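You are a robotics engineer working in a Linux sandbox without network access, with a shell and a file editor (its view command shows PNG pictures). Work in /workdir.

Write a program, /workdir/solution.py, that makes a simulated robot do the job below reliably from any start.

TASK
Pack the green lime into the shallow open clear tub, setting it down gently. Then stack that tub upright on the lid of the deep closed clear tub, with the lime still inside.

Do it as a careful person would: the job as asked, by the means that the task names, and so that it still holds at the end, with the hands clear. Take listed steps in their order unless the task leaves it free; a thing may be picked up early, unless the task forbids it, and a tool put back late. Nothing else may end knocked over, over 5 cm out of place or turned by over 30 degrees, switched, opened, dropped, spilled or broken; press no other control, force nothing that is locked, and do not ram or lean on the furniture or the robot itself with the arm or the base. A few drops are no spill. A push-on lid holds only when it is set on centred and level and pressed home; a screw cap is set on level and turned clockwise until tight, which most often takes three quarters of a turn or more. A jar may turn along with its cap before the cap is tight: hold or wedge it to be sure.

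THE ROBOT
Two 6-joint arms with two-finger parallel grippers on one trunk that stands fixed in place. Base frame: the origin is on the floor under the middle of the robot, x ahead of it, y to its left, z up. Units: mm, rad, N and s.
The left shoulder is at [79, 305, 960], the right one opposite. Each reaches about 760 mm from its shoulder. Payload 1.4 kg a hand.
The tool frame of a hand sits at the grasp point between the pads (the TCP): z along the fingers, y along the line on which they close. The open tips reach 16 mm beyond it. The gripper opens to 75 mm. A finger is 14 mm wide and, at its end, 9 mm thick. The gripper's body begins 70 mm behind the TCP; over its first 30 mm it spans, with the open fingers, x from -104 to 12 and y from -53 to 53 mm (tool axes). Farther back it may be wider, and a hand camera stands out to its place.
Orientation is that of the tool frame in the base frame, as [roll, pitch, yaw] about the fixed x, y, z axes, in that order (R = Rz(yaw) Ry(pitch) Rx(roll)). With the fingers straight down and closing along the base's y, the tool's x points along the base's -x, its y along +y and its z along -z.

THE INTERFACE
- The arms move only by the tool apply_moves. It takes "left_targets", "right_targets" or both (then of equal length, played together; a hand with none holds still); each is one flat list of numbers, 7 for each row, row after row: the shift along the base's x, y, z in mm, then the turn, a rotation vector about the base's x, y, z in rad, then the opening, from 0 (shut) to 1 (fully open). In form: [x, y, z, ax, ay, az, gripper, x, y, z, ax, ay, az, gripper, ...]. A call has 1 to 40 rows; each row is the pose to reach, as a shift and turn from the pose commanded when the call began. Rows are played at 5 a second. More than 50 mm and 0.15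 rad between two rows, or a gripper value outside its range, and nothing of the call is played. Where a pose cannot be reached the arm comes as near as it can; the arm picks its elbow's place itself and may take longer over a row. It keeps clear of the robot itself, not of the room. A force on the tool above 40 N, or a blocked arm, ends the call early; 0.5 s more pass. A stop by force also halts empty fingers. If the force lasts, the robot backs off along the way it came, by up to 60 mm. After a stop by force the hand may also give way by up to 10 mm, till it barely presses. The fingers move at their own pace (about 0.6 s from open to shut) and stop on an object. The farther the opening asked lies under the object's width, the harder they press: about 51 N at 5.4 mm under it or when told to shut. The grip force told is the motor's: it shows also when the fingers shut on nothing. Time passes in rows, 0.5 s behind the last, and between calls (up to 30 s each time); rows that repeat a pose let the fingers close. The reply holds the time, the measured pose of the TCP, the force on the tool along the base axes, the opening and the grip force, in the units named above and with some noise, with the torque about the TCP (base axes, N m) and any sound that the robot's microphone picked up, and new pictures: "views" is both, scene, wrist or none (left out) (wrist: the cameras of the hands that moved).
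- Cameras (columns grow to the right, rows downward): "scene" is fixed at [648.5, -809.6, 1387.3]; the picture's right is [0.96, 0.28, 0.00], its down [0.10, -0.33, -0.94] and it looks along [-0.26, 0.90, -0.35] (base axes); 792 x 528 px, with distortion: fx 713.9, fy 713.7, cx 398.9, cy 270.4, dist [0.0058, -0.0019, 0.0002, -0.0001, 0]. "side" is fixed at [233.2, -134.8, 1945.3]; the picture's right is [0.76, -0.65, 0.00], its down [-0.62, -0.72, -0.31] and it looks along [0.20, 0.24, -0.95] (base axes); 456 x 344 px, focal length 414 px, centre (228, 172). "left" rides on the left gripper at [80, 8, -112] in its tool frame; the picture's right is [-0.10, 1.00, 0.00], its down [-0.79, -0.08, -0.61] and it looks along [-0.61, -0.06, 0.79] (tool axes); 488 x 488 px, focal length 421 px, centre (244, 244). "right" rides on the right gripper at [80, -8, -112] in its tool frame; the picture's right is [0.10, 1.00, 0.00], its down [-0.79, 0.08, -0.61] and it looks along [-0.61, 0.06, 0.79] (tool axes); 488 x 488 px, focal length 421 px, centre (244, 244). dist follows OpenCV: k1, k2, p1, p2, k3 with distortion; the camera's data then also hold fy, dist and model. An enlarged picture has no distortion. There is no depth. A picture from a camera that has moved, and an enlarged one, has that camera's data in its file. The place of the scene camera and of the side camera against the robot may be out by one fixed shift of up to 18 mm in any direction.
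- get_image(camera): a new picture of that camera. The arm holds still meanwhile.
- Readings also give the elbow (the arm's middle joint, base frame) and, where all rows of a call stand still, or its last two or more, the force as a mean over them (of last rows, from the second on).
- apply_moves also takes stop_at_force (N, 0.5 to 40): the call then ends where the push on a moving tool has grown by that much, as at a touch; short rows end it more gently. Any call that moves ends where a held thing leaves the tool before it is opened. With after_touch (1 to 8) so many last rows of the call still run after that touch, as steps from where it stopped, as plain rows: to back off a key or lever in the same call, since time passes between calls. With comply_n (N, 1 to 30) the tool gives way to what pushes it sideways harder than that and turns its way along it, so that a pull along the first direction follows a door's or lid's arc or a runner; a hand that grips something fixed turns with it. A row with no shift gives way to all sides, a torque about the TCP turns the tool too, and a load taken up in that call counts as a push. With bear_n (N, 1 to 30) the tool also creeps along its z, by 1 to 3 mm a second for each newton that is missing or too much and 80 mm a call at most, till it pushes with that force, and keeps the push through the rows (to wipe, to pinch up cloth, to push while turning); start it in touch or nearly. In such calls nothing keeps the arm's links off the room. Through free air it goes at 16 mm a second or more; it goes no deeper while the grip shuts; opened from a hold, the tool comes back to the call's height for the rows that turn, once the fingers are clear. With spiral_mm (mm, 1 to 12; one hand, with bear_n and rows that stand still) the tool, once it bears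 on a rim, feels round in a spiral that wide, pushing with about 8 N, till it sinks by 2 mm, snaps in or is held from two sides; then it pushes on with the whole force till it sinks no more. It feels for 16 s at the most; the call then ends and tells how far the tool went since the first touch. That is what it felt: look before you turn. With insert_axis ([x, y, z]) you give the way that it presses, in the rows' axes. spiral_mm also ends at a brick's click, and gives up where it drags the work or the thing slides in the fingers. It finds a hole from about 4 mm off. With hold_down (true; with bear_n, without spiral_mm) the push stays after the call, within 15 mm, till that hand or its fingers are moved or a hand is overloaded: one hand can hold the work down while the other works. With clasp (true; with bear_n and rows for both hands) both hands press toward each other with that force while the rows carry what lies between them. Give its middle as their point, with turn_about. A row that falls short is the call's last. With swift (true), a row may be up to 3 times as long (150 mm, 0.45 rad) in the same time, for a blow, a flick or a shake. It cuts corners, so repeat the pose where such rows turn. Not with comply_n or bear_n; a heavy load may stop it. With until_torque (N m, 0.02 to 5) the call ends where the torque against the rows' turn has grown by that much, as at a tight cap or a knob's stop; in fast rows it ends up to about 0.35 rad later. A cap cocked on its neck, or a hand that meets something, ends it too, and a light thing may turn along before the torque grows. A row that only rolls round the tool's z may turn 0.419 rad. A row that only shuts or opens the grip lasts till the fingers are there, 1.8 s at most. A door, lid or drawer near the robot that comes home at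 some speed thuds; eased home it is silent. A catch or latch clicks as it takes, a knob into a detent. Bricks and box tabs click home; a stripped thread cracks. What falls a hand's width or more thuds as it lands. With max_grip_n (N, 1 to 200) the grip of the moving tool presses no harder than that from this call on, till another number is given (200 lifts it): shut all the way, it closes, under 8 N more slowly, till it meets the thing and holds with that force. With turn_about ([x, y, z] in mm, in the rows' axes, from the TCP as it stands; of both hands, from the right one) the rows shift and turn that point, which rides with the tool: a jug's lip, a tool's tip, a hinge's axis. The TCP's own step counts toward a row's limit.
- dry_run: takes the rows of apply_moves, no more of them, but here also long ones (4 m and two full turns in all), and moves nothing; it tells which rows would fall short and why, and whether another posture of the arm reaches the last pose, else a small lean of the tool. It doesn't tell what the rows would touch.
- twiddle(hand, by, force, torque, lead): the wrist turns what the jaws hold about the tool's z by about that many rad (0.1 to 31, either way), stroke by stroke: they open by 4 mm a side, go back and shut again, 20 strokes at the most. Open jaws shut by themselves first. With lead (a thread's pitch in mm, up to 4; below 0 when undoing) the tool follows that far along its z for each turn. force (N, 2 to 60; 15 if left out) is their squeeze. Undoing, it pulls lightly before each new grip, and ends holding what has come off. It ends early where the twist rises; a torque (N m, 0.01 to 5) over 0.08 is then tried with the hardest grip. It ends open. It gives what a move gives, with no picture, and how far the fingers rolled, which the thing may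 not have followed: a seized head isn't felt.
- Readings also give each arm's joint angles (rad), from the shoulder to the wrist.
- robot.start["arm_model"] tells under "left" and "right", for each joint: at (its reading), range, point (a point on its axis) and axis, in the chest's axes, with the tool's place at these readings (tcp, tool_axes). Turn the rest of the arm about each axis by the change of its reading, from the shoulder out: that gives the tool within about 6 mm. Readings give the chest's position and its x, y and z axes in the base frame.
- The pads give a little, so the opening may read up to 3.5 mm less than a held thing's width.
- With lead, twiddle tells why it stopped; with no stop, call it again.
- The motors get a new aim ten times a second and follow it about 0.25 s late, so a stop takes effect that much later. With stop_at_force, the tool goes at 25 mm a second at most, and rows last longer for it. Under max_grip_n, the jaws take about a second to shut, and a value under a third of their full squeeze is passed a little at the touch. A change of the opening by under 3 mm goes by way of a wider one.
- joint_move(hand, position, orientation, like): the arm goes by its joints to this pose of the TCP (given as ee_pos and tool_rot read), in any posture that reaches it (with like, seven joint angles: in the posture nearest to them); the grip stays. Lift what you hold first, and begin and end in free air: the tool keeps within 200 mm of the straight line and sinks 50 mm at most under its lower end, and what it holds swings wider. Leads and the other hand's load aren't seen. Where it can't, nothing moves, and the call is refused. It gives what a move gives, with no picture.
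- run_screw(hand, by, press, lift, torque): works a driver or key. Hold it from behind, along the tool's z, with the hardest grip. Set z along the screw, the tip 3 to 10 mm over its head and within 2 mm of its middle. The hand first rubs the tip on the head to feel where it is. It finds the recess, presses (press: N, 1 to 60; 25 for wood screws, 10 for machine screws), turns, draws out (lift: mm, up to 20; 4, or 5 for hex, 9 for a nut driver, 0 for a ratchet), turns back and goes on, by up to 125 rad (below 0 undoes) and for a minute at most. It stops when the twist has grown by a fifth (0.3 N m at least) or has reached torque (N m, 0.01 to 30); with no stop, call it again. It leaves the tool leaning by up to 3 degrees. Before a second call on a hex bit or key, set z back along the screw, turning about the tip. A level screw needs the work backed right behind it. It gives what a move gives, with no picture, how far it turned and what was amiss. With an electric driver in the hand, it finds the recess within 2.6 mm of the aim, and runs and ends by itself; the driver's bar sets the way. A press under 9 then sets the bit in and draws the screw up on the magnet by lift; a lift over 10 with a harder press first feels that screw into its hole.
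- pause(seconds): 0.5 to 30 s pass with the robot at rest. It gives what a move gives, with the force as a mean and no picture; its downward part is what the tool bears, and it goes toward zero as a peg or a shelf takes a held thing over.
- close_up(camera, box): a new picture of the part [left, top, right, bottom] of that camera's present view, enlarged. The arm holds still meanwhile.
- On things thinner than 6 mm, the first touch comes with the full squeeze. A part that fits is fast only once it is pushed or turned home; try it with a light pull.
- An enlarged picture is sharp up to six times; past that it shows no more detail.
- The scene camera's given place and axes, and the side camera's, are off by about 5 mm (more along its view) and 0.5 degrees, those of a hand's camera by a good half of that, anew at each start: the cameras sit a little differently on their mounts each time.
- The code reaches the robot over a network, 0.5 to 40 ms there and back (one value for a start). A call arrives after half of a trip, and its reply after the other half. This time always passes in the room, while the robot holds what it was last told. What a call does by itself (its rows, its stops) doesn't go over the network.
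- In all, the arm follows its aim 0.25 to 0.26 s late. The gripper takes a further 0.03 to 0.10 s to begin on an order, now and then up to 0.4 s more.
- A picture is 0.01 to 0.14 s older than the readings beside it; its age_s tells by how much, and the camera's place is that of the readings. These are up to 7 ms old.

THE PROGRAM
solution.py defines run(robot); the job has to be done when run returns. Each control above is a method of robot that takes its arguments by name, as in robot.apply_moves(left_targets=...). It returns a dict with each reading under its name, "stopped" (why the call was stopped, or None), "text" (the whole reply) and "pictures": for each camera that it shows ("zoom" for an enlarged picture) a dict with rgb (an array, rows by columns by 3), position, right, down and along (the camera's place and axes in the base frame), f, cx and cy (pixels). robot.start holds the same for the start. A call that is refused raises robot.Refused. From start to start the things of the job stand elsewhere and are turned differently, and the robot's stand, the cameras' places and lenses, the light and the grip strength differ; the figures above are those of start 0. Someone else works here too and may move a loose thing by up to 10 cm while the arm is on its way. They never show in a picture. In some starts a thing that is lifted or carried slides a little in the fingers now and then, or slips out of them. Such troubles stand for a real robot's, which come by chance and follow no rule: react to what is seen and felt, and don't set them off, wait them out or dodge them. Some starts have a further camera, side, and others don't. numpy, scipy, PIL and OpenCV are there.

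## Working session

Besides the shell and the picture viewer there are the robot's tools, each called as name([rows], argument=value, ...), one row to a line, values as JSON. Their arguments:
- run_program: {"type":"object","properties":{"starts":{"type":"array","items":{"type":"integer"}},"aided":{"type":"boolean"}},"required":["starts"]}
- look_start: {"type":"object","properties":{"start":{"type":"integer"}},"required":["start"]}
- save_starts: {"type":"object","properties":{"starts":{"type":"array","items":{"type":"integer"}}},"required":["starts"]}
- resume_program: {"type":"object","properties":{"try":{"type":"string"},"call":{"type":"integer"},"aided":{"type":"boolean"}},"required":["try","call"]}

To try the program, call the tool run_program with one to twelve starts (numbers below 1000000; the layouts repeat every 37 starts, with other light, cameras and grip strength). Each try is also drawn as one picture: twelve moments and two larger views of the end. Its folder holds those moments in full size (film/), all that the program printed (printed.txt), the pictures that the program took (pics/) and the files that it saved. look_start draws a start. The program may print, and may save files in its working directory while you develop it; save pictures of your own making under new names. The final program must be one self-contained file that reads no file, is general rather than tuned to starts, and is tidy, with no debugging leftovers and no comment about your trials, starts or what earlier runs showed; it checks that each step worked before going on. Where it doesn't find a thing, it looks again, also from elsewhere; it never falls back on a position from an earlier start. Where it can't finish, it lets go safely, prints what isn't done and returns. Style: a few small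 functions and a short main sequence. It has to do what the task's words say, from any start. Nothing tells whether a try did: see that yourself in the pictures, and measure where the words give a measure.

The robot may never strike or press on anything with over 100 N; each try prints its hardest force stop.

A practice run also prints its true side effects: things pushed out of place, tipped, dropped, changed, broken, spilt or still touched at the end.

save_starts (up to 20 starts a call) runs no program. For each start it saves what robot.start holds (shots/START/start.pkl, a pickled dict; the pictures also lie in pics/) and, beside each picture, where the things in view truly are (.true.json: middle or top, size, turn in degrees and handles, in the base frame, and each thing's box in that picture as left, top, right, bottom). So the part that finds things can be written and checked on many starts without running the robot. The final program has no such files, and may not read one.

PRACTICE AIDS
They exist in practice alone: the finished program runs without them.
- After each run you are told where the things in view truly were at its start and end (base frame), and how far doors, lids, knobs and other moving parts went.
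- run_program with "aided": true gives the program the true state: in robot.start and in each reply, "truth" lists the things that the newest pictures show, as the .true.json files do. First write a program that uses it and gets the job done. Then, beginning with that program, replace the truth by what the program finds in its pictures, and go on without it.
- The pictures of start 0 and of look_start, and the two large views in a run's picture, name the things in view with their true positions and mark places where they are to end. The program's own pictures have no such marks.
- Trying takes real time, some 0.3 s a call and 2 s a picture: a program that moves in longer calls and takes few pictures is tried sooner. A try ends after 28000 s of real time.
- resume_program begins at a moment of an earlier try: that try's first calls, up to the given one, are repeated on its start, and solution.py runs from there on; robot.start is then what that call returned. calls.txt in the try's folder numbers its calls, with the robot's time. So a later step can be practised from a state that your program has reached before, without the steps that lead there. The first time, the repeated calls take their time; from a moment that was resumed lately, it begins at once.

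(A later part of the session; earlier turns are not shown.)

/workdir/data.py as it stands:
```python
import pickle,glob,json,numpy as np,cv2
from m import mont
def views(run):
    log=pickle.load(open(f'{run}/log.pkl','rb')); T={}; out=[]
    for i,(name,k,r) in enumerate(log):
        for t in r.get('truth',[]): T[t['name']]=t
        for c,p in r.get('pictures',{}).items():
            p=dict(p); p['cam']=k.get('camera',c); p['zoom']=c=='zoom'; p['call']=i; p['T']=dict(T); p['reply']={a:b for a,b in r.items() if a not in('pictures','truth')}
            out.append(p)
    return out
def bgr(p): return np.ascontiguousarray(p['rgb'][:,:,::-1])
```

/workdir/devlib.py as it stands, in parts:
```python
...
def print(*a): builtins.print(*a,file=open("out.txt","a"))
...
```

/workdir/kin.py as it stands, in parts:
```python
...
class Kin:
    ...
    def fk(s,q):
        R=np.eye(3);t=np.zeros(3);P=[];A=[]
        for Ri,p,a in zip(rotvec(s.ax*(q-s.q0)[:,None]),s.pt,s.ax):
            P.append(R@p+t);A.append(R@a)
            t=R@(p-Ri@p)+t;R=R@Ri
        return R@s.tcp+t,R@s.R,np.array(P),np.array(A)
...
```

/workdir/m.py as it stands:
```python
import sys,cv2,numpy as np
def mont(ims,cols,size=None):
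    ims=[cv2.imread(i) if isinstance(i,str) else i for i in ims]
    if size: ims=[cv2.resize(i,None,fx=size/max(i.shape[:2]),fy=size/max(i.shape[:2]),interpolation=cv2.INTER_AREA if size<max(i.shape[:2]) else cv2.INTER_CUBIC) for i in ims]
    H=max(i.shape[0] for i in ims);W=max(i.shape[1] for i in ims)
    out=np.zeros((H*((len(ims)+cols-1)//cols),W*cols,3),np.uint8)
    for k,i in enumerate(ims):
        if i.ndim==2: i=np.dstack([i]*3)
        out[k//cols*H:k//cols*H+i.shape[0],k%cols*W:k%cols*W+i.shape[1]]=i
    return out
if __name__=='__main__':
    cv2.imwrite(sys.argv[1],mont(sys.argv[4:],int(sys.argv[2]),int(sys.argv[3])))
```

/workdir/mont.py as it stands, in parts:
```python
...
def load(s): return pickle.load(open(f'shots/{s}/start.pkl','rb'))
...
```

View /workdir/my/a.png

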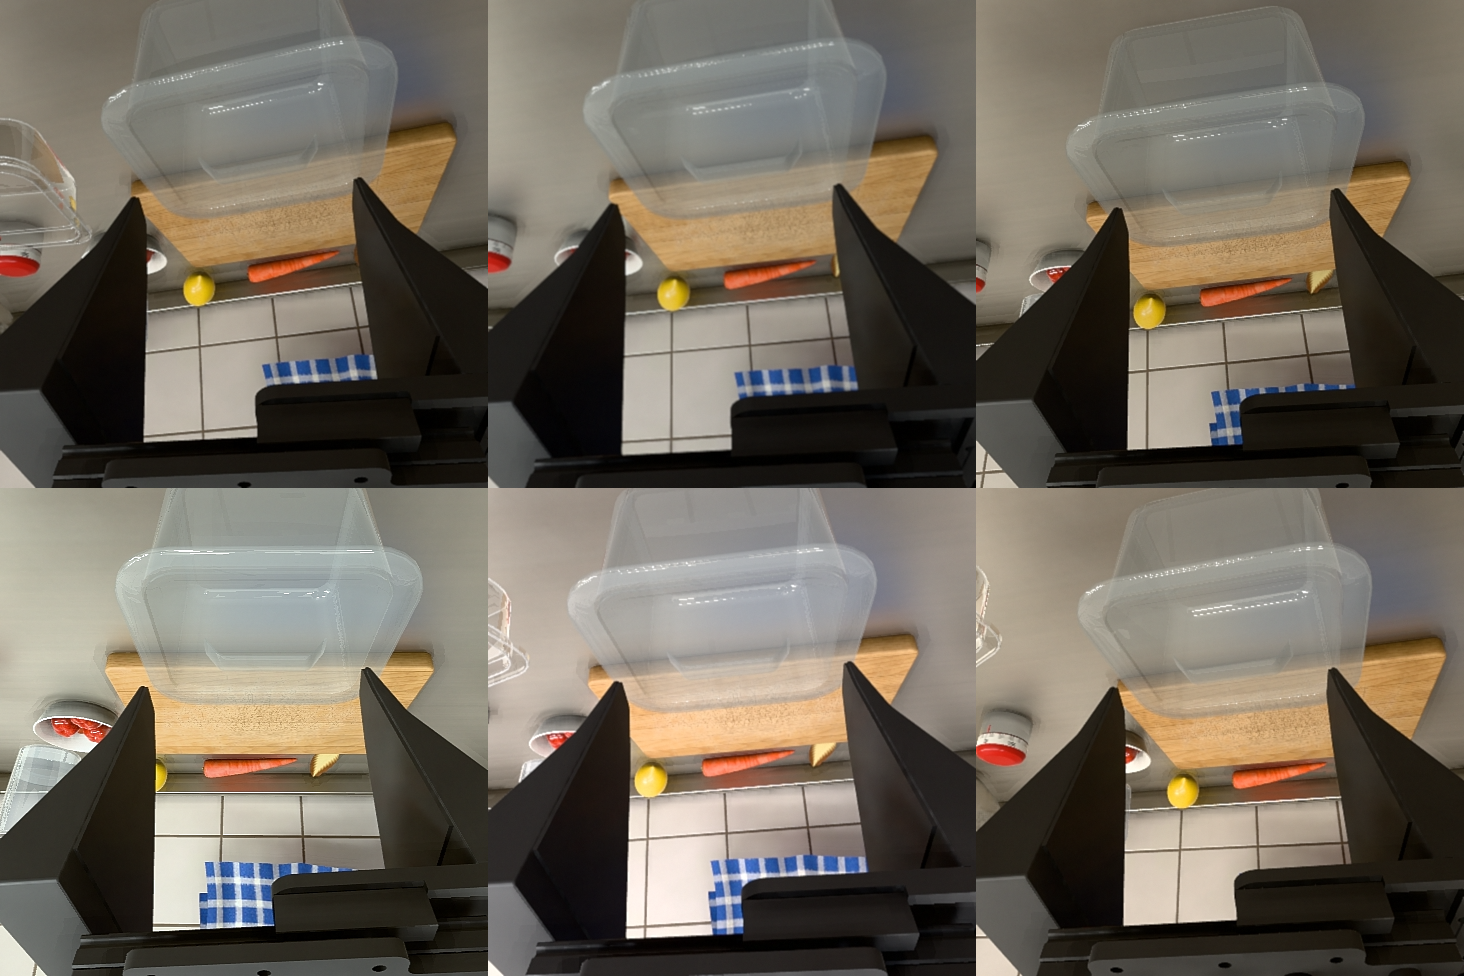

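```bash
cd /workdir; cat > t.py <<'E'
from data import *
from kin import *
np.set_printoptions(suppress=True,linewidth=200)
log=pickle.load(open('runs/004_start0/log.pkl','rb'))
st=log[0][2]; K=Kin(st,'left')
p,R,P,A=K.fk(K.q0); print(np.round((P-p)@R)); print(np.round(A@R,2)); print(np.round(P)); print(K.lim)
for n,k,r in log[::3]:
    if 'left_ee_pos' in r:
        p,R,_,_=K.fk(np.array(r['left_joint angles'])[[0,1,3,4,5,6]]); print(np.round(p-r['left_ee_pos'],1),np.round(np.degrees(Rot.from_matrix(R@Rot.from_euler('xyz',r['left_tool_rot']).as_matrix().T).as_rotvec()),2))
for s in range(37):
    T={}
    for f in glob.glob(f'shots/{s}/pics/*.true.json'):
        j=json.load(open(f)); j=j if isinstance(j,list) else j.get('things',j)
        for t in j: T[t['name']]=t
    c=T['leaf tub']; d=T['clear tub']['centre'] if 'clear tub' in T else [0,0]
    print(s,[int(a) for a in T['lime']['centre'][:2]],[int(a) for a in c['centre'][:2]],int(c['yaw']),[int(a) for a in d[:2]],int(np.hypot(c['centre'][0]-60,c['centre'][1]-300)),end=' | ' if s%2==0 else '\n')
E
python t.py
```

```text
[[ 231.  -78.  -32.]
 [ 212.  -72.  -73.]
 [ 181.  -61. -335.]
 [ -44.    1. -240.]
 [ -82.   11. -166.]
 [ -44.    0. -131.]]
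[[-0.   -0.01  1.  ]
 [ 0.27  0.96  0.01]
 [ 0.27  0.96  0.01]
 [ 0.27  0.96  0.01]
 [-0.96  0.27 -0.  ]
 [-0.    0.   -1.  ]]
[[  60.  300.  919.]
 [  79.  305.  960.]
 [ 111.  314. 1222.]
 [ 336.  376. 1127.]
 [ 374.  387. 1053.]
 [ 336.  376. 1018.]]
[[-2.58309  3.01942]
 [-1.53589  2.05949]
 [ 0.03491  3.05433]
 [-1.53589  1.53589]
 [ 0.03491  3.10669]
 [-2.05949  2.05949]]
[-0.1  0.2 -0.1] [0.08 0.15 0.04]
[-0.5  0.   0. ] [ 0.09 -0.08  0.  ]
[-0.3  0.1  0.4] [ 0.03 -0.07 -0.11]
[-0.2  0.1  0.1] [ 0.03  0.04 -0.06]
[-0.1  0.2  0.3] [ 0.05 -0.01  0.  ]
[-0.1  0.2  0.3] [ 0.05 -0.01  0.  ]
[ 0.1  0.1 -0.3] [ 0.01 -0.02  0.15]
[0.3 0.4 0.4] [-0.06 -0.07 -0.06]
[-0.2 -0.1 -0.2] [-0.04  0.03  0.08]
0 [526, -174] [557, -4] 80 [490, 280] 582 | 1 [593, -360] [517, -55] -157 [540, 280] 578
2 [654, -348] [561, -111] -104 [590, 280] 648 | 3 [580, -266] [540, -37] 118 [540, 330] 586
4 [493, -172] [581, 16] -160 [590, 280] 593 | 5 [615, -263] [482, -53] 24 [540, 230] 550
6 [477, -220] [472, -52] 14 [490, 280] 541 | 7 [612, -345] [476, -69] -168 [540, 230] 556
8 [576, -260] [519, -14] 37 [540, 330] 556 | 9 [669, -288] [522, 22] -174 [590, 230] 539
10 [519, -473] [522, 4] 9 [540, 230] 548 | 11 [488, -403] [496, -121] 146 [540, 280] 606
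12 [636, -279] [545, 2] -135 [590, 280] 569 | 13 [422, -309] [533, 76] -164 [540, 280] 523
14 [605, -237] [524, -86] 176 [540, 280] 603 | 15 [489, -294] [553, -111] -97 [590, 280] 641
16 [621, -318] [472, -158] 104 [540, 230] 616 | 17 [418, -325] [476, -90] -132 [490, 230] 570
18 [633, -391] [569, -38] 85 [540, 230] 611 | 19 [521, -448] [530, -90] -51 [540, 230] 610
20 [551, -302] [510, -1] -60 [540, 230] 541 | 21 [517, -449] [602, 27] 101 [590, 230] 606
22 [489, -253] [500, 85] 156 [540, 330] 489 | 23 [651, -364] [484, -22] -107 [540, 280] 532
24 [508, -292] [550, -33] 94 [490, 280] 592 | 25 [464, -364] [507, -16] 126 [540, 280] 547
26 [615, -239] [554, -48] -127 [540, 230] 604 | 27 [517, -228] [554, -8] 85 [540, 280] 582
28 [470, -137] [465, 92] 83 [490, 330] 455 | 29 [660, -321] [559, 26] -178 [590, 330] 569
30 [554, -249] [563, 2] 14 [590, 280] 584 | 31 [554, -366] [598, 9] -124 [590, 230] 611
32 [568, -436] [531, -163] -179 [590, 230] 660 | 33 [526, -242] [447, -63] 171 [490, 230] 530
34 [683, -258] [472, 31] 82 [540, 330] 492 | 35 [530, -287] [503, -108] -170 [540, 330] 602
36 [525, -316] [588, 8] 163 [590, 280] 603 | 
```

```bash
cd /workdir; cat > t2.py <<'E'
from data import *
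V=views('runs/004_start0')
ims=[bgr(v) for v in V if v['zoom']]
ims=ims[1:4]+[bgr(v) for v in V if v['cam']=='left' and v['call'] in (25,)]
cv2.imwrite('my/a.png',mont(ims,2,700))
E
python t2.py
```

```text
(no output)
```

View /workdir/my/a.png

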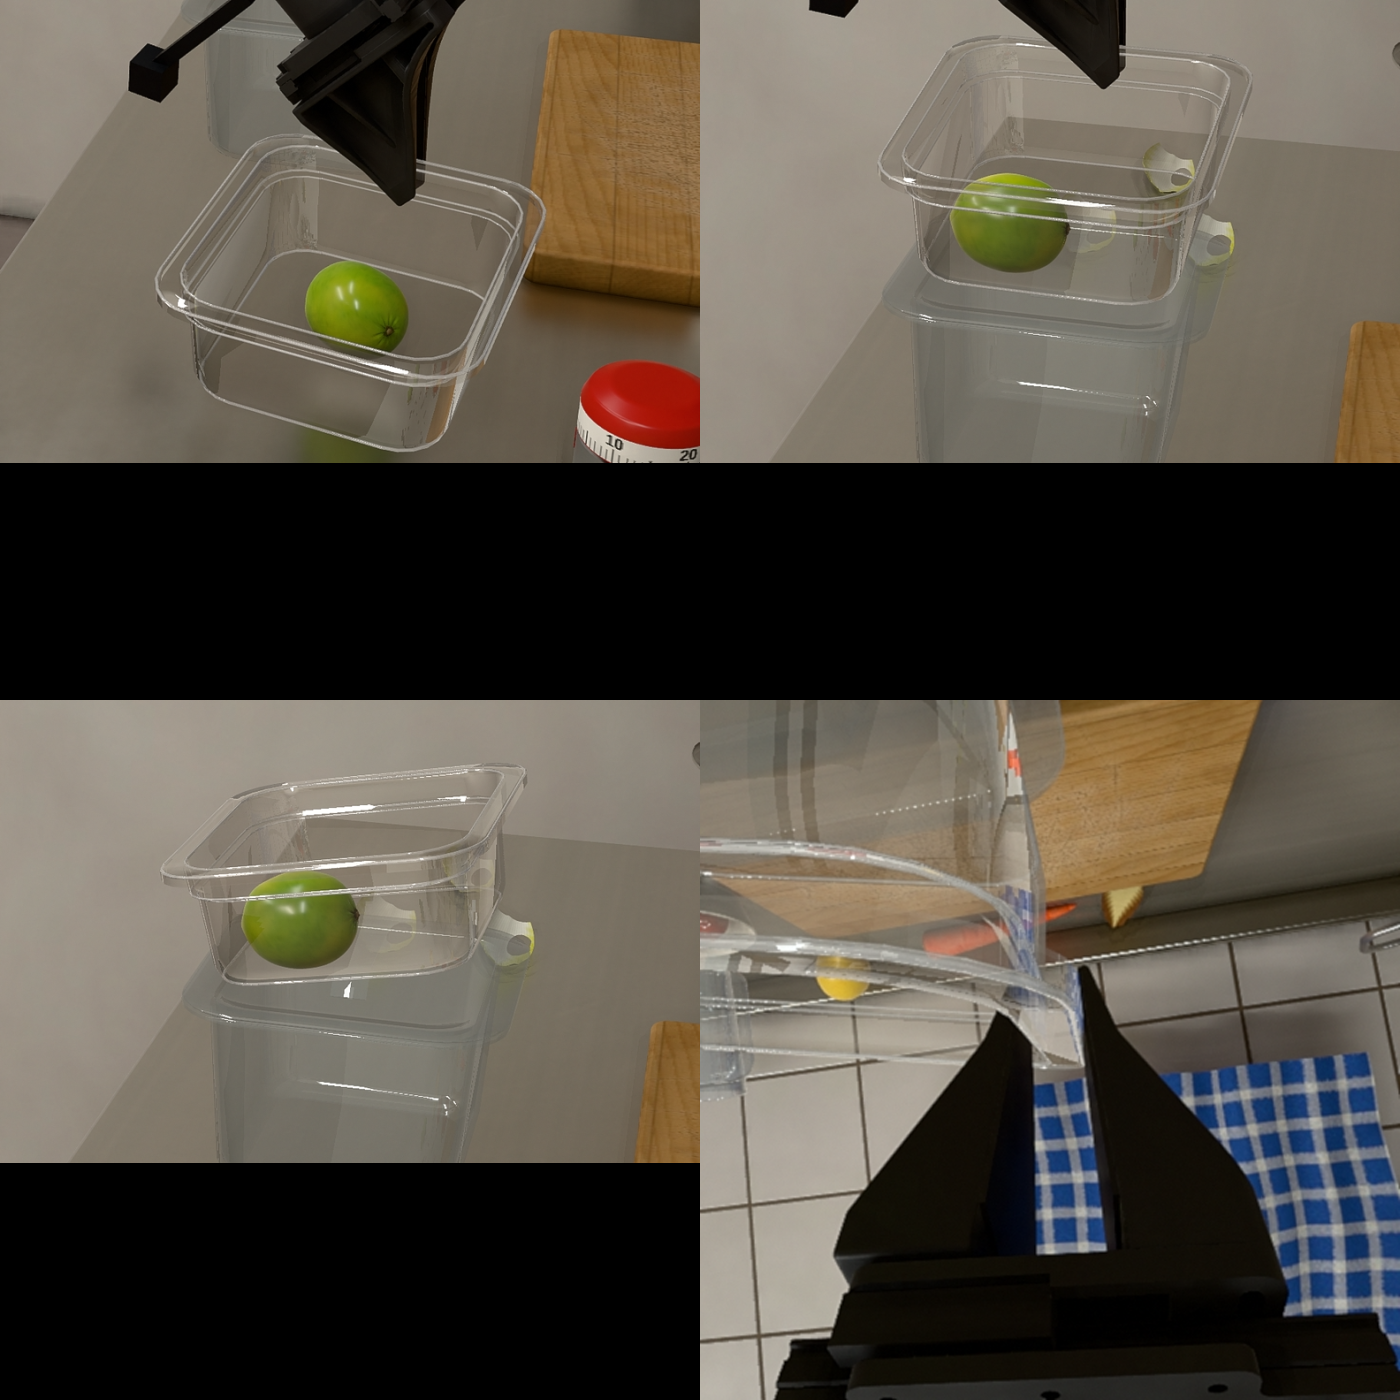

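```bash
cd /workdir; cat > p1.py <<'E'
"""Put the lime into the shallow tub, then stack that tub on the lid of the deep one."""
import cv2
import numpy as np
from scipy.spatial.transform import Rotation

UP = np.array([0.0, 0.0, 1.0])
COUNTER = 900.0

JOINTS = [0, 1, 3, 4, 5, 6]
JOINT_LAG = np.array([4, 11.5, 7.5, 6, 6.5, 5]) / 1000    # rad that friction holds each joint back
EASY_POSTURE = np.array([0, 0.5, 1.4, 0.5, 1.57, 0])


class Trouble(Exception):
    """A step did not work."""


# ---------------------------------------------------------------- geometry

def turn(axis, degrees):
    return Rotation.from_euler(axis, degrees, degrees=True).as_matrix()


def from_rotvec(vector):
    return Rotation.from_rotvec(vector).as_matrix()


def to_rotvec(matrix):
    return Rotation.from_matrix(matrix).as_rotvec()


def frame(position, rotation=np.eye(3)):
    pose = np.eye(4)
    pose[:3, :3], pose[:3, 3] = rotation, position
    return pose


def shifted(pose, shift):
    return frame(pose[:3, 3] + shift, pose[:3, :3])


def apply(pose, points):
    return points @ pose[:3, :3].T + pose[:3, 3]


def unit(vector):
    return vector / np.linalg.norm(vector)


def heading(vector):
    return np.degrees(np.arctan2(vector[1], vector[0]))


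def slant(pose):
    return np.degrees(np.arccos(min(1.0, pose[2, 2])))


def pointing(azimuth, tilt):
    """Tool axes with the fingers swung from straight down toward the azimuth."""
    return turn('z', azimuth) @ turn('y', -tilt) @ np.diag([-1.0, 1.0, -1.0])


def between(first, last, step):
    """Poses along the straight way, at most step mm (or the like in angle) apart."""
    shift, spin = last[:3, 3] - first[:3, 3], to_rotvec(last[:3, :3] @ first[:3, :3].T)
    count = int(max(np.linalg.norm(shift), 330 * np.linalg.norm(spin)) / step) + 1
    return [frame(first[:3, 3] + part * shift, from_rotvec(part * spin) @ first[:3, :3])
            for part in np.arange(1, count + 1) / count]


# ---------------------------------------------------------------- arms

class Arm:
    """One arm: its kinematics, and moves that allow for the friction in its joints."""

    def __init__(self, robot, side):
        model, chest = robot.start['arm_model'][side], np.array(robot.start['chest position'])
        self.robot, self.side, self.reading = robot, side, robot.start
        self.zero, self.limits = np.array(model['at'])[JOINTS], np.array(model['range'])[JOINTS]
        self.points = np.array(model['point'])[JOINTS] + chest
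        self.axes = np.array([unit(np.array(axis)) for axis in model['axis']])[JOINTS]
        self.tool = frame(model['tcp'] + chest, from_rotvec(to_rotvec(np.transpose(model['tool_axes']))))
        self.lead, self.opening = np.zeros(6), 1.0

    @property
    def joints(self):
        return np.array(self.reading[self.side + '_joint angles'])[JOINTS]

    @property
    def pose(self):
        return self.forward(self.joints)[0]

    @property
    def gap(self):
        return self.reading[self.side + '_finger_gap']

    def forward(self, joints):
        """The tool's pose, and a point and the direction of each joint's axis."""
        chain, points, axes = np.eye(4), [], []
        spins = from_rotvec(self.axes * (joints - self.zero)[:, None])
        for spin, point, axis in zip(spins, self.points, self.axes):
            points.append(apply(chain, point))
            axes.append(chain[:3, :3] @ axis)
            chain = chain @ frame(point - spin @ point, spin)
        return chain @ self.tool, np.array(points), np.array(axes)

    def solve(self, pose, joints=EASY_POSTURE):
        """Joint angles for the pose, and how far (rad) they keep from their limits."""
        for _ in range(25):
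            now, points, axes = self.forward(joints)
            error = np.r_[pose[:3, 3] - now[:3, 3], 200 * to_rotvec(pose[:3, :3] @ now[:3, :3].T)]
            if np.linalg.norm(error) < 0.1:
                room = min((joints - self.limits[:, 0]).min(), (self.limits[:, 1] - joints).min())
                return joints, min(room, (joints[2] - 0.25) / 2)
            jacobian = np.vstack([np.cross(axes, now[:3, 3] - points).T, 200 * axes.T])
            step = np.linalg.solve(jacobian.T @ jacobian + 30 * np.eye(6), jacobian.T @ error)
            joints = joints + step * min(1.0, 0.5 / np.abs(step).max())
        return joints, -1.0

    def play(self, way, **options):
        """Run through joint angles, each aimed past by the lag; tell whether the arm got through."""
        origin, joints, lead, rows = self.forward(self.joints + self.lead)[0], self.joints, self.lead, []
        for aim in way:
            lead, joints = np.clip(lead + 10 * (aim - joints), -JOINT_LAG, JOINT_LAG), aim
            pose = self.forward(aim + lead)[0]
            rows += [*(pose[:3, 3] - origin[:3, 3]), *to_rotvec(pose[:3, :3] @ origin[:3, :3].T), self.opening]
        self.reading = self.robot.apply_moves(**{self.side + '_targets': [float(v) for v in rows]}, **options)
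        self.lead = np.zeros(6) if self.reading['stopped'] else lead
        return not self.reading['stopped']

    def move(self, *poses, step=28, **options):
        """Go through the poses along straight lines."""
        way = [self.joints]
        for first, last in zip((self.pose, *poses), poses):
            for pose in between(first, last, step):
                joints, room = self.solve(pose, way[-1])
                if room < -0.5:
                    raise Trouble(f'the {self.side} hand cannot reach that far')
                way.append(np.clip(joints, self.limits[:, 0] + 0.02, self.limits[:, 1] - 0.02))
        way = way[1:] + way[-1:] * 2
        return all(self.play(way[at:at + 40], **options) for at in range(0, len(way), 40))

    def grip(self, opening, force=200, rows=4):
        """Move the fingers steadily to the opening."""
        steps = np.linspace(self.opening if opening > self.opening else opening, opening, rows + 1)[1:]
        self.opening = opening
        targets = [float(v) for step in steps for v in (0, 0, 0, 0, 0, 0, step)]
        self.reading = self.robot.apply_moves(**{self.side + '_targets': targets}, max_grip_n=force)


E
cat > dev.py <<'E'

# ---- dev hooks
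import pickle,builtins
np.set_printoptions(suppress=True,linewidth=200,precision=1)
def say(*a): builtins.print(*a,file=open("out.txt","a"))
LOG=[]; TRUTH={}
class Spy:
    def __init__(s,r): s.r=r; s.start=r.start; s.Refused=r.Refused; s.note('start',{},r.start)
    def note(s,n,k,r):
        LOG.append((n,k,r))
        for t in r.get('truth',[]): TRUTH[t['name']]=t
    def __getattr__(s,n):
        def f(**k):
            r=getattr(s.r,n)(**k); s.note(n,k,r)
            if r.get('stopped') or 'reach' in r['text'] or 'sound' in r['text']: say('   #',len(LOG)-1,(r.get('stopped') or '')[:90],[l[:150] for l in r['text'].split('\n') if 'reach' in l or 'sound' in l])
            return r
        return f
def tr(n): return np.array(TRUTH[n]['centre'])
def show(tag,*names):
    say(len(LOG)-1,tag,*[f"{n} {tr(n)} y{TRUTH[n].get('yaw')} t{TRUTH[n].get('tilt')} |" for n in names or ('lime','leaf tub')])
def run(robot):
    try: main(Spy(robot))
    finally: pickle.dump(LOG,open('log.pkl','wb'))
E
cat > e5.py <<'E'
def main(robot):
    left,right=Arm(robot,'left'),Arm(robot,'right')
    def go(a,P,**k):
        a.move(P,**k); say(len(LOG)-1,a.side,P[:3,3],'err',a.pose[:3,3]-P[:3,3],np.degrees(to_rotvec(a.pose[:3,:3]@P[:3,:3].T)))
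    def see(tag):
        robot.get_image(camera='side'); show(tag)
    for a in (left,right):
        p=a.pose[:3,3]
        if p[2]<950: go(a,frame(p+[-20,0,120],pointing(0,10)))
        go(a,frame([300,330*np.sign(p[1]),1100],pointing(0,35)))
    see('start')
    L=tr('lime'); C=tr('leaf tub')
    R=pointing(heading(L-right.points[0]),42); go(right,frame(L+100*UP-40*R[:,2],R)); go(right,frame(L-50*R[:,2],R)); go(right,frame(L,R),step=12)
    right.grip(0,20,6); go(right,frame(L+110*UP,R)); R=pointing(heading(C-right.points[0]),42)
    go(right,frame(np.r_[C[:2],1030],R)); see('over'); off=tr('lime')-right.pose[:3,3]
    go(right,frame(np.r_[C[:2],945]-off,R),step=15); see('low'); off=tr('lime')-right.pose[:3,3]
    go(right,frame(np.r_[C[:2],920]-off,R),step=4,stop_at_force=4); see('touch')
    right.grip(1); see('open')
    go(right,frame(np.r_[C[:2],1050]-40*R[:,2],R)); go(right,frame([300,-330,1100],pointing(0,35))); see('away')
    C=tr('leaf tub'); yaw=TRUTH['leaf tub']['yaw']
    for lean,z in [(0,952),(0,935),(8,952),(8,935),(16,952),(16,935),(24,940)]:
        C=tr('leaf tub'); yaw=TRUTH['leaf tub']['yaw']
        az=heading(C-left.points[0]); k=np.round((az+25-yaw)/90); hd=yaw+90*k; half=88 if k%2 else 81
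        T=frame(np.r_[C[:2],900],turn('z',hd))
        G=T@frame([0,half-6,64],turn('x',-lean))@frame([0,0,z-964],pointing(0,42))
        left.opening=.55
        go(left,G@frame([0,0,-70])); left.move(G,step=12); see(f'at {lean} {z}')
        left.grip(0,200,5); see(f'grip {left.gap}')
        left.move(shifted(G,45*UP),step=8); see(f'lift {left.gap}')
        left.reading=robot.pause(seconds=15); see(f'wait {left.gap}')
        robot.get_image(camera='left')
        left.move(shifted(G,2*UP),step=6); left.grip(.55); left.move(G@frame([0,0,-70]))
        see('done')
E
cat p1.py dev.py e5.py > solution.py
```

```text
(no output)
```

run_program(starts=[0,22], aided=true)

```text
start 0: the program crashed; ended at 27 s after 18 calls; force stops 0; side effects: none; picture: runs/008_start0/film.png
truly, at the start (base frame, mm): lime middle [526.0, -174.0, 923.0], turned -54.0 degrees; leaf tub middle [557.0, -4.0, 932.0], turned 80.0 degrees; tub lid middle [490.0, 280.0, 1006.0], turned -90.0 degrees; clear tub middle [490.0, 280.0, 950.0], turned -90.0 degrees; chicory leaf middle [453.0, 620.0, 907.0], turned -88.0 degrees; baking drawer middle [527.0, 572.0, 731.0], slid to 0.0 (shut 0.0, open 380.0); chicory leaf middle [533.0, 620.0, 906.0], turned -88.0 degrees; sponge middle [665.0, -470.0, 916.0]; hard cheese middle [666.0, -202.0, 918.0], turned -75.0 degrees; chicory leaf middle [493.0, 761.0, 906.0], turned -88.0 degrees; cloth drawer middle [527.0, 38.0, 731.0], slid to 0.0 (shut 0.0, open 380.0); tin drawer middle [527.0, 572.0, 559.0], slid to 0.0 (shut 0.0, open 380.0)
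truly, at the end (base frame, mm): lime middle [557.0, -11.0, 927.0], turned -36.0 degrees; leaf tub middle [558.0, -8.0, 932.0], turned 82.0 degrees; tub lid middle [490.0, 280.0, 1006.0], turned -90.0 degrees; dial middle [700.0, -80.0, 948.0], turned to 0.0 degrees (shut 0.0, open 355.0); kitchen timer middle [700.0, -80.0, 917.0], turned -90.0 degrees; cloth drawer middle [527.0, 38.0, 731.0], slid to 0.0 (shut 0.0, open 380.0); stewed tomato middle [773.0, 43.0, 915.0], turned -63.0 degrees; hard cheese middle [666.0, -202.0, 918.0], turned -75.0 degrees; stewed tomato middle [796.0, 5.0, 916.0], turned 0.0 degrees; tomato dish middle [795.0, 30.0, 916.0], turned -90.0 degrees; clear tub middle [490.0, 280.0, 950.0], turned -90.0 degrees; stewed tomato middle [817.0, 43.0, 917.0], turned 148.0 degrees; wooden board middle [760.0, 290.0, 911.0], turned -90.0 degrees; chicory leaf middle [453.0, 620.0, 907.0], turned -88.0 degrees; measuring jug middle [940.0, -70.0, 972.0], turned 110.0 degrees; chicory leaf middle [533.0, 620.0, 906.0], turned -88.0 degrees
truly, parts that move: baking drawer slides from 0 (shut) to 380 (open) mm: 0 at the start, 0 to 0 on the way, 0 at the end; cloth drawer slides from 0 (shut) to 380 (open) mm: 0 at the start, 0 to 0 on the way, 0 at the end; tin drawer slides from 0 (shut) to 380 (open) mm: 0 at the start, 0 to 0 on the way, 0 at the end; dial turns from 0 (shut) to 355 (open) degrees: 0 at the start, 0 to 0 on the way, 0 at the end
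solution.py:47: RuntimeWarning: invalid value encountered in divide
  return vector / np.linalg.norm(vector)
Traceback (most recent call last):
  File "solution.py", line 172, in run
    try: main(Spy(robot))
         ~~~~^^^^^^^^^^^^
  File "solution.py", line 192, in main
    go(right,frame(np.r_[C[:2],1050]-40*R[:,2],R)); go(right,frame([300,-330,1100],pointing(0,35))); see('away')
    ~~^^^^^^^^^^^^^^^^^^^^^^^^^^^^^^^^^^^^^^^^^^^^
  File "solution.py", line 177, in go
    a.move(P,**k); say(len(LOG)-1,a.side,P[:3,3],'err',a.pose[:3,3]-P[:3,3],np.degrees(to_rotvec(a.pose[:3,:3]@P[:3,:3].T)))
    ~~~~~~^^^^^^^
  File "solution.py", line 138, in move
    raise Trouble(f'the {self.side} hand cannot reach that far')
<run_path>.Trouble: the right hand cannot reach that far

start 22: the program crashed; ended at 19 s after 10 calls; force stops 0; side effects: lime is still touched; picture: runs/008_start22/film.png
truly, at the start (base frame, mm): lime middle [489.0, -253.0, 923.0], turned 150.0 degrees; leaf tub middle [500.0, 85.0, 932.0], turned 156.0 degrees; tub lid middle [540.0, 330.0, 1006.0], turned -90.0 degrees; clear tub middle [540.0, 330.0, 950.0], turned -90.0 degrees; cloth drawer middle [577.0, 88.0, 731.0], slid to 0.0 (shut 0.0, open 380.0); chicory leaf middle [503.0, 670.0, 907.0], turned -88.0 degrees; sponge middle [715.0, -420.0, 916.0]; hard cheese middle [716.0, -152.0, 918.0], turned -75.0 degrees; baking drawer middle [577.0, 622.0, 731.0], slid to 0.0 (shut 0.0, open 380.0)
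truly, at the end (base frame, mm): lime middle [482.0, -255.0, 1029.0], turned 153.0 degrees; leaf tub middle [500.0, 85.0, 932.0], turned 156.0 degrees; tub lid middle [540.0, 330.0, 1006.0], turned -90.0 degrees; hard cheese middle [716.0, -152.0, 918.0], turned -75.0 degrees; clear tub middle [540.0, 330.0, 950.0], turned -90.0 degrees; sponge middle [715.0, -420.0, 916.0]; dial middle [750.0, -30.0, 948.0], turned to 0.0 degrees (shut 0.0, open 355.0); kitchen timer middle [750.0, -30.0, 917.0], turned -90.0 degrees; steel mixing bowl middle [910.0, -290.0, 962.0], turned -90.0 degrees
truly, parts that move: cloth drawer slides from 0 (shut) to 380 (open) mm: 0 at the start, 0 to 0 on the way, 0 at the end; baking drawer slides from 0 (shut) to 380 (open) mm: 0 at the start, 0 to 0 on the way, 0 at the end; dial turns from 0 (shut) to 355 (open) degrees: 0 at the start, 0 to 0 on the way, 0 at the end
solution.py:47: RuntimeWarning: invalid value encountered in divide
  return vector / np.linalg.norm(vector)
Traceback (most recent call last):
  File "solution.py", line 172, in run
    try: main(Spy(robot))
         ~~~~^^^^^^^^^^^^
  File "solution.py", line 188, in main
    go(right,frame(np.r_[C[:2],1030],R)); see('over'); off=tr('lime')-right.pose[:3,3]
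    ~~^^^^^^^^^^^^^^^^^^^^^^^^^^^^^^^^^^
  File "solution.py", line 177, in go
    a.move(P,**k); say(len(LOG)-1,a.side,P[:3,3],'err',a.pose[:3,3]-P[:3,3],np.degrees(to_rotvec(a.pose[:3,:3]@P[:3,:3].T)))
    ~~~~~~^^^^^^^
  File "solution.py", line 138, in move
    raise Trouble(f'the {self.side} hand cannot reach that far')
<run_path>.Trouble: the right hand cannot reach that far
```

```bash
cd /workdir; python - <<'E'
s=open('p1.py').read()
s=s.replace("self.axes = np.array([unit(np.array(axis)) for axis in model['axis']])[JOINTS]","self.axes = np.array([unit(axis) for axis in np.array(model['axis'])[JOINTS]])")
a=s.index("    def play(self"); b=s.index("    def grip(self")
s=s[:a]+'''    def play(self, way, **options):
        """Run through joint angles, each aimed past by the lag; tell whether the arm got through."""
        way = [*way, way[-1], way[-1]]
        for at in range(0, len(way), 40):
            joints, rows = self.joints, []
            origin = self.forward(joints + self.lead)[0]
            for aim in way[at:at + 40]:
                self.lead, joints = np.clip(self.lead + 10 * (aim - joints), -JOINT_LAG, JOINT_LAG), aim
                pose = self.forward(aim + self.lead)[0]
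                rows += [*(pose - origin)[:3, 3], *to_rotvec(pose[:3, :3] @ origin[:3, :3].T), self.opening]
            self.reading = self.robot.apply_moves(**{self.side + '_targets': [float(v) for v in rows]}, **options)
            if self.reading['stopped']:
                self.lead = np.zeros(6)
                return False
        return True

    def move(self, *poses, step=28, **options):
        """Go through the poses; the way is straight between points 60 mm apart, where those are in reach."""
        way = [self.joints]
        for first, last in zip((self.pose, *poses), poses):
            stations = [self.solve(pose, way[-1]) for pose in between(first, last, 60)]
            if stations[-1][1] < 0:
                raise Trouble(f'the {self.side} hand cannot reach that far')
            for aim in [joints for joints, room in stations[:-1] if room > 0.03] + [stations[-1][0]]:
                count = len(between(self.forward(way[-1])[0], self.forward(aim)[0], step))
                way += list(np.linspace(way[-1], aim, count + 1)[1:])
        return self.play(way[1:], **options)

    def reaching(self, position, least_tilt=20):
        """The pose with the fingers as steep as this arm can hold them at that position."""
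        for tilt in range(least_tilt, 80, 2):
            pose = frame(position, pointing(heading(position - self.points[0]), tilt))
            if self.solve(pose)[1] > 0.08:
                return pose
        raise Trouble(f'the {self.side} hand cannot reach that far')

'''+s[b:]
open('p1.py','w').write(s)
s=open('e5.py').read()
a=s.index("    R=pointing(heading(L"); b=s.index("    C=tr('leaf tub'); yaw=TRUTH['leaf tub']['yaw']\n    for")
s=s[:a]+'''    P=right.reaching(L,30); go(right,right.reaching(L+100*UP-40*P[:3,2])); go(right,P@frame([0,0,-50])); go(right,P,step=12)
    right.grip(0,20,6); go(right,right.reaching(L+110*UP)); P=right.reaching(np.r_[C[:2],960],30)
    go(right,right.reaching(np.r_[C[:2],1020])); go(right,P); see('over'); off=tr('lime')-right.pose[:3,3]; R=P[:3,:3]
    go(right,frame(np.r_[C[:2],940]-off,R),step=15); see('low'); off=tr('lime')-right.pose[:3,3]
    go(right,frame(np.r_[C[:2],920]-off,R),step=4,stop_at_force=4); see('touch')
    right.grip(1); see('open')
    go(right,right.reaching(np.r_[C[:2],1020]-40*R[:,2])); go(right,frame([300,-330,1100],pointing(0,35))); see('away')
'''+s[b:]
s=s.replace("az+25-yaw","az+15-yaw").replace("pointing(0,42))\n","pointing(0,45))\n")
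open('e5.py','w').write(s)
E
cat p1.py dev.py e5.py > solution.py
```

```text
(no output)
```

run_program(starts=[22], aided=true)

```text
start 22: the program ran to its end; ended at 235 s after 120 calls; force stops 0; side effects: none; picture: runs/009_start22/film.png
truly, at the start (base frame, mm): lime middle [489.0, -253.0, 923.0], turned 150.0 degrees; leaf tub middle [500.0, 85.0, 932.0], turned 156.0 degrees; tub lid middle [540.0, 330.0, 1006.0], turned -90.0 degrees; clear tub middle [540.0, 330.0, 950.0], turned -90.0 degrees; cloth drawer middle [577.0, 88.0, 731.0], slid to 0.0 (shut 0.0, open 380.0); chicory leaf middle [503.0, 670.0, 907.0], turned -88.0 degrees; sponge middle [715.0, -420.0, 916.0]; hard cheese middle [716.0, -152.0, 918.0], turned -75.0 degrees; baking drawer middle [577.0, 622.0, 731.0], slid to 0.0 (shut 0.0, open 380.0)
truly, at the end (base frame, mm): lime middle [493.0, 70.0, 927.0], turned -174.0 degrees; leaf tub middle [497.0, 74.0, 932.0], turned 156.0 degrees; tub lid middle [541.0, 331.0, 1006.0], turned -90.0 degrees; clear tub middle [540.0, 330.0, 950.0], turned -90.0 degrees; cloth drawer middle [577.0, 88.0, 731.0], slid to 0.0 (shut 0.0, open 380.0); dial middle [750.0, -30.0, 948.0], turned to 0.0 degrees (shut 0.0, open 355.0); kitchen timer middle [750.0, -30.0, 917.0], turned -90.0 degrees; stewed tomato middle [823.0, 93.0, 915.0], turned -63.0 degrees; wooden board middle [810.0, 340.0, 911.0], turned -90.0 degrees; tomato dish middle [845.0, 80.0, 916.0], turned -90.0 degrees; stewed tomato middle [846.0, 55.0, 916.0], turned 0.0 degrees; stewed tomato middle [867.0, 93.0, 917.0], turned 148.0 degrees; hard cheese middle [716.0, -152.0, 918.0], turned -75.0 degrees
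truly, parts that move: cloth drawer slides from 0 (shut) to 380 (open) mm: 0 at the start, 0 to 0 on the way, 0 at the end; baking drawer slides from 0 (shut) to 380 (open) mm: 0 at the start, 0 to 0 on the way, 0 at the end; dial turns from 0 (shut) to 355 (open) degrees: 0 at the start, 0 to 0 on the way, 0 at the end
```

```bash
cd /workdir; cat runs/009_start22/out.txt
```

```text
1 left [ 286.3  300.8 1004.5] err [0.  0.1 1.2] [ 0.3 -0.1 -0.1]
2 left [ 300.  330. 1100.] err [-1.1 -0.   0.9] [-0.4 -0.3 -0.2]
3 right [ 286.3 -301.5 1004.3] err [-1.4  0.3  0.6] [ 0.3 -0.2 -0. ]
4 right [ 300. -330. 1100.] err [ 0.4 -1.2  1.2] [-0.3 -0.1  0. ]
5 start lime [ 489. -253.  923.] y150.0 t0 | leaf tub [500.  85. 932.] y156.0 t0 |
6 right [ 469.1 -255.2 1057.6] err [ 0.6  1.1 -1.6] [-0.1  0.5 -0.4]
7 right [ 464.1 -255.7  966.3] err [-0.4  0.1  1.6] [-0.  -0.2  0.1]
8 right [ 489. -253.  923.] err [ 0.8 -0.4 -2.6] [ 0.3  0.2 -0.1]
10 right [ 489. -253. 1033.] err [-3.6 -0.4 -1.4] [-0.9  0.3  0.6]
11 right [ 500.   85. 1020.] err [-1.  -0.3 -1.7] [-0.1  0.8  0.1]
12 right [500.  85. 960.] err [ 2.3 -1.3 -5.9] [-0.5 -0.  -0.3]
13 over lime [502.  81. 954.] y-171.0 t6 | leaf tub [500.  85. 932.] y156.0 t0 |
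14 right [500.3  87.7 940.1] err [-2.1  0.7  1. ] [0.4 0.4 0.1]
15 low lime [498.  84. 941.] y-171.0 t6 | leaf tub [500.  85. 932.] y156.0 t0 |
   # 16 stopped in row 2 (right hand): the force on the tool changed by as much as was asked; the  []
16 right [500.2  89.4 920.1] err [-2.5 -1.9 19.5] [0.2 0.5 0.1]
17 touch lime [497.  83. 939.] y-171.0 t6 | leaf tub [500.  85. 932.] y156.0 t0 |
19 open lime [499.  84. 927.] y-170.0 t0 | leaf tub [500.  85. 932.] y156.0 t0 |
20 right [ 482.3   69.5 1052.4] err [ 0.4 -2.2 -1.1] [-0.3  0.   0. ]
21 right [ 300. -330. 1100.] err [-2.6  4.3  1.4] [ 0.2 -0.5  0.4]
22 away lime [499.  84. 927.] y-170.0 t0 | leaf tub [500.  85. 932.] y156.0 t0 |
23 left [ 485.3  173.6 1001.5] err [-0.6 -0.8 -6.3] [0.3 1.5 0.1]
25 at 0 952 lime [499.  84. 927.] y-170.0 t0 | leaf tub [500.  85. 932.] y156.0 t0 |
27 grip 13.1 lime [504.  81. 930.] y-170.0 t2 | leaf tub [506.  81. 935.] y157.0 t2 |
29 lift 12.6 lime [488.  99. 942.] y-171.0 t12 | leaf tub [489. 100. 947.] y157.0 t10 |
31 wait 12.7 lime [489.  99. 943.] y-170.0 t13 | leaf tub [490. 100. 949.] y157.0 t10 |
36 done lime [501.  83. 927.] y-170.0 t0 | leaf tub [503.  84. 932.] y156.0 t0 |
37 left [488.3 172.6 984.5] err [ 0.9 -0.5 -2.2] [-0.1  0.1  0. ]
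39 at 0 935 lime [501.  83. 927.] y-170.0 t0 | leaf tub [503.  84. 932.] y156.0 t0 |
41 grip 12.8 lime [506.  80. 931.] y-170.0 t3 | leaf tub [509.  78. 937.] y158.0 t3 |
43 lift 12.5 lime [494. 101. 945.] y-172.0 t13 | leaf tub [496.  99. 950.] y156.0 t11 |
45 wait 12.6 lime [494. 102. 946.] y-172.0 t13 | leaf tub [497. 100. 951.] y156.0 t11 |
50 done lime [505.  84. 927.] y-171.0 t0 | leaf tub [507.  82. 932.] y157.0 t0 |
51 left [ 492.8  175.2 1001.1] err [ 2.  -1.9  0.5] [-0.1 -0.5 -0.4]
53 at 8 952 lime [505.  84. 927.] y-171.0 t0 | leaf tub [507.  82. 932.] y157.0 t0 |
55 grip 12.5 lime [505.  83. 927.] y-170.0 t0 | leaf tub [508.  81. 933.] y157.0 t0 |
57 lift 0.0 lime [496.  71. 927.] y-172.0 t0 | leaf tub [500.  76. 932.] y157.0 t0 |
59 wait 0.0 lime [496.  71. 927.] y-172.0 t0 | leaf tub [500.  76. 932.] y157.0 t0 |
   # 61 stopped in row 1 (left hand): the held thing left the tool; the commanded pose is now the  []
64 done lime [496.  71. 927.] y-172.0 t0 | leaf tub [500.  76. 932.] y157.0 t0 |
65 left [484.9 167.  984.3] err [-0.4  1.2 -2.6] [0.1 0.5 0. ]
67 at 8 935 lime [496.  71. 927.] y-172.0 t0 | leaf tub [500.  76. 932.] y157.0 t0 |
69 grip 12.8 lime [495.  71. 927.] y-172.0 t0 | leaf tub [500.  75. 933.] y157.0 t0 |
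71 lift 12.7 lime [489.  73. 957.] y-173.0 t3 | leaf tub [493.  78. 962.] y157.0 t3 |
73 wait 12.7 lime [490.  74. 959.] y-172.0 t3 | leaf tub [495.  78. 964.] y157.0 t2 |
78 done lime [496.  72. 927.] y-172.0 t0 | leaf tub [501.  76. 932.] y157.0 t0 |
79 left [ 488.8  173.9 1000. ] err [-0.   0.8 -2.3] [ 0.4  0.7 -0.1]
81 at 16 952 lime [496.  72. 927.] y-172.0 t0 | leaf tub [501.  76. 932.] y157.0 t0 |
83 grip 13.0 lime [496.  72. 927.] y-172.0 t0 | leaf tub [501.  76. 932.] y157.0 t0 |
85 lift 13.0 lime [484.  76. 954.] y-172.0 t4 | leaf tub [489.  81. 959.] y157.0 t4 |
87 wait 13.0 lime [485.  76. 955.] y-172.0 t4 | leaf tub [489.  81. 961.] y157.0 t3 |
92 done lime [493.  70. 927.] y-173.0 t0 | leaf tub [497.  74. 932.] y157.0 t0 |
93 left [482.9 167.6 983.7] err [-0.6  0.5  1.1] [ 0.3  0.1 -0.1]
95 at 16 935 lime [493.  70. 927.] y-173.0 t0 | leaf tub [497.  74. 932.] y157.0 t0 |
97 grip 12.4 lime [493.  68. 927.] y-173.0 t0 | leaf tub [497.  72. 933.] y157.0 t0 |
99 lift 12.4 lime [492.  71. 961.] y-173.0 t2 | leaf tub [496.  75. 966.] y157.0 t2 |
101 wait 12.4 lime [493.  71. 962.] y-173.0 t2 | leaf tub [497.  75. 968.] y157.0 t2 |
106 done lime [495.  70. 927.] y-173.0 t0 | leaf tub [500.  74. 932.] y157.0 t0 |
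107 left [487.8 171.9 987.3] err [-0.2  0.9  0.4] [-0.  -0.2 -0. ]
109 at 24 940 lime [495.  70. 927.] y-173.0 t0 | leaf tub [500.  74. 932.] y157.0 t0 |
111 grip 12.9 lime [495.  70. 928.] y-174.0 t1 | leaf tub [500.  74. 934.] y157.0 t1 |
113 lift 12.8 lime [491.  72. 961.] y-174.0 t3 | leaf tub [495.  76. 967.] y157.0 t3 |
115 wait 12.8 lime [492.  72. 964.] y-173.0 t3 | leaf tub [496.  76. 969.] y157.0 t2 |
120 done lime [493.  70. 927.] y-174.0 t0 | leaf tub [497.  74. 932.] y156.0 t0 |
```

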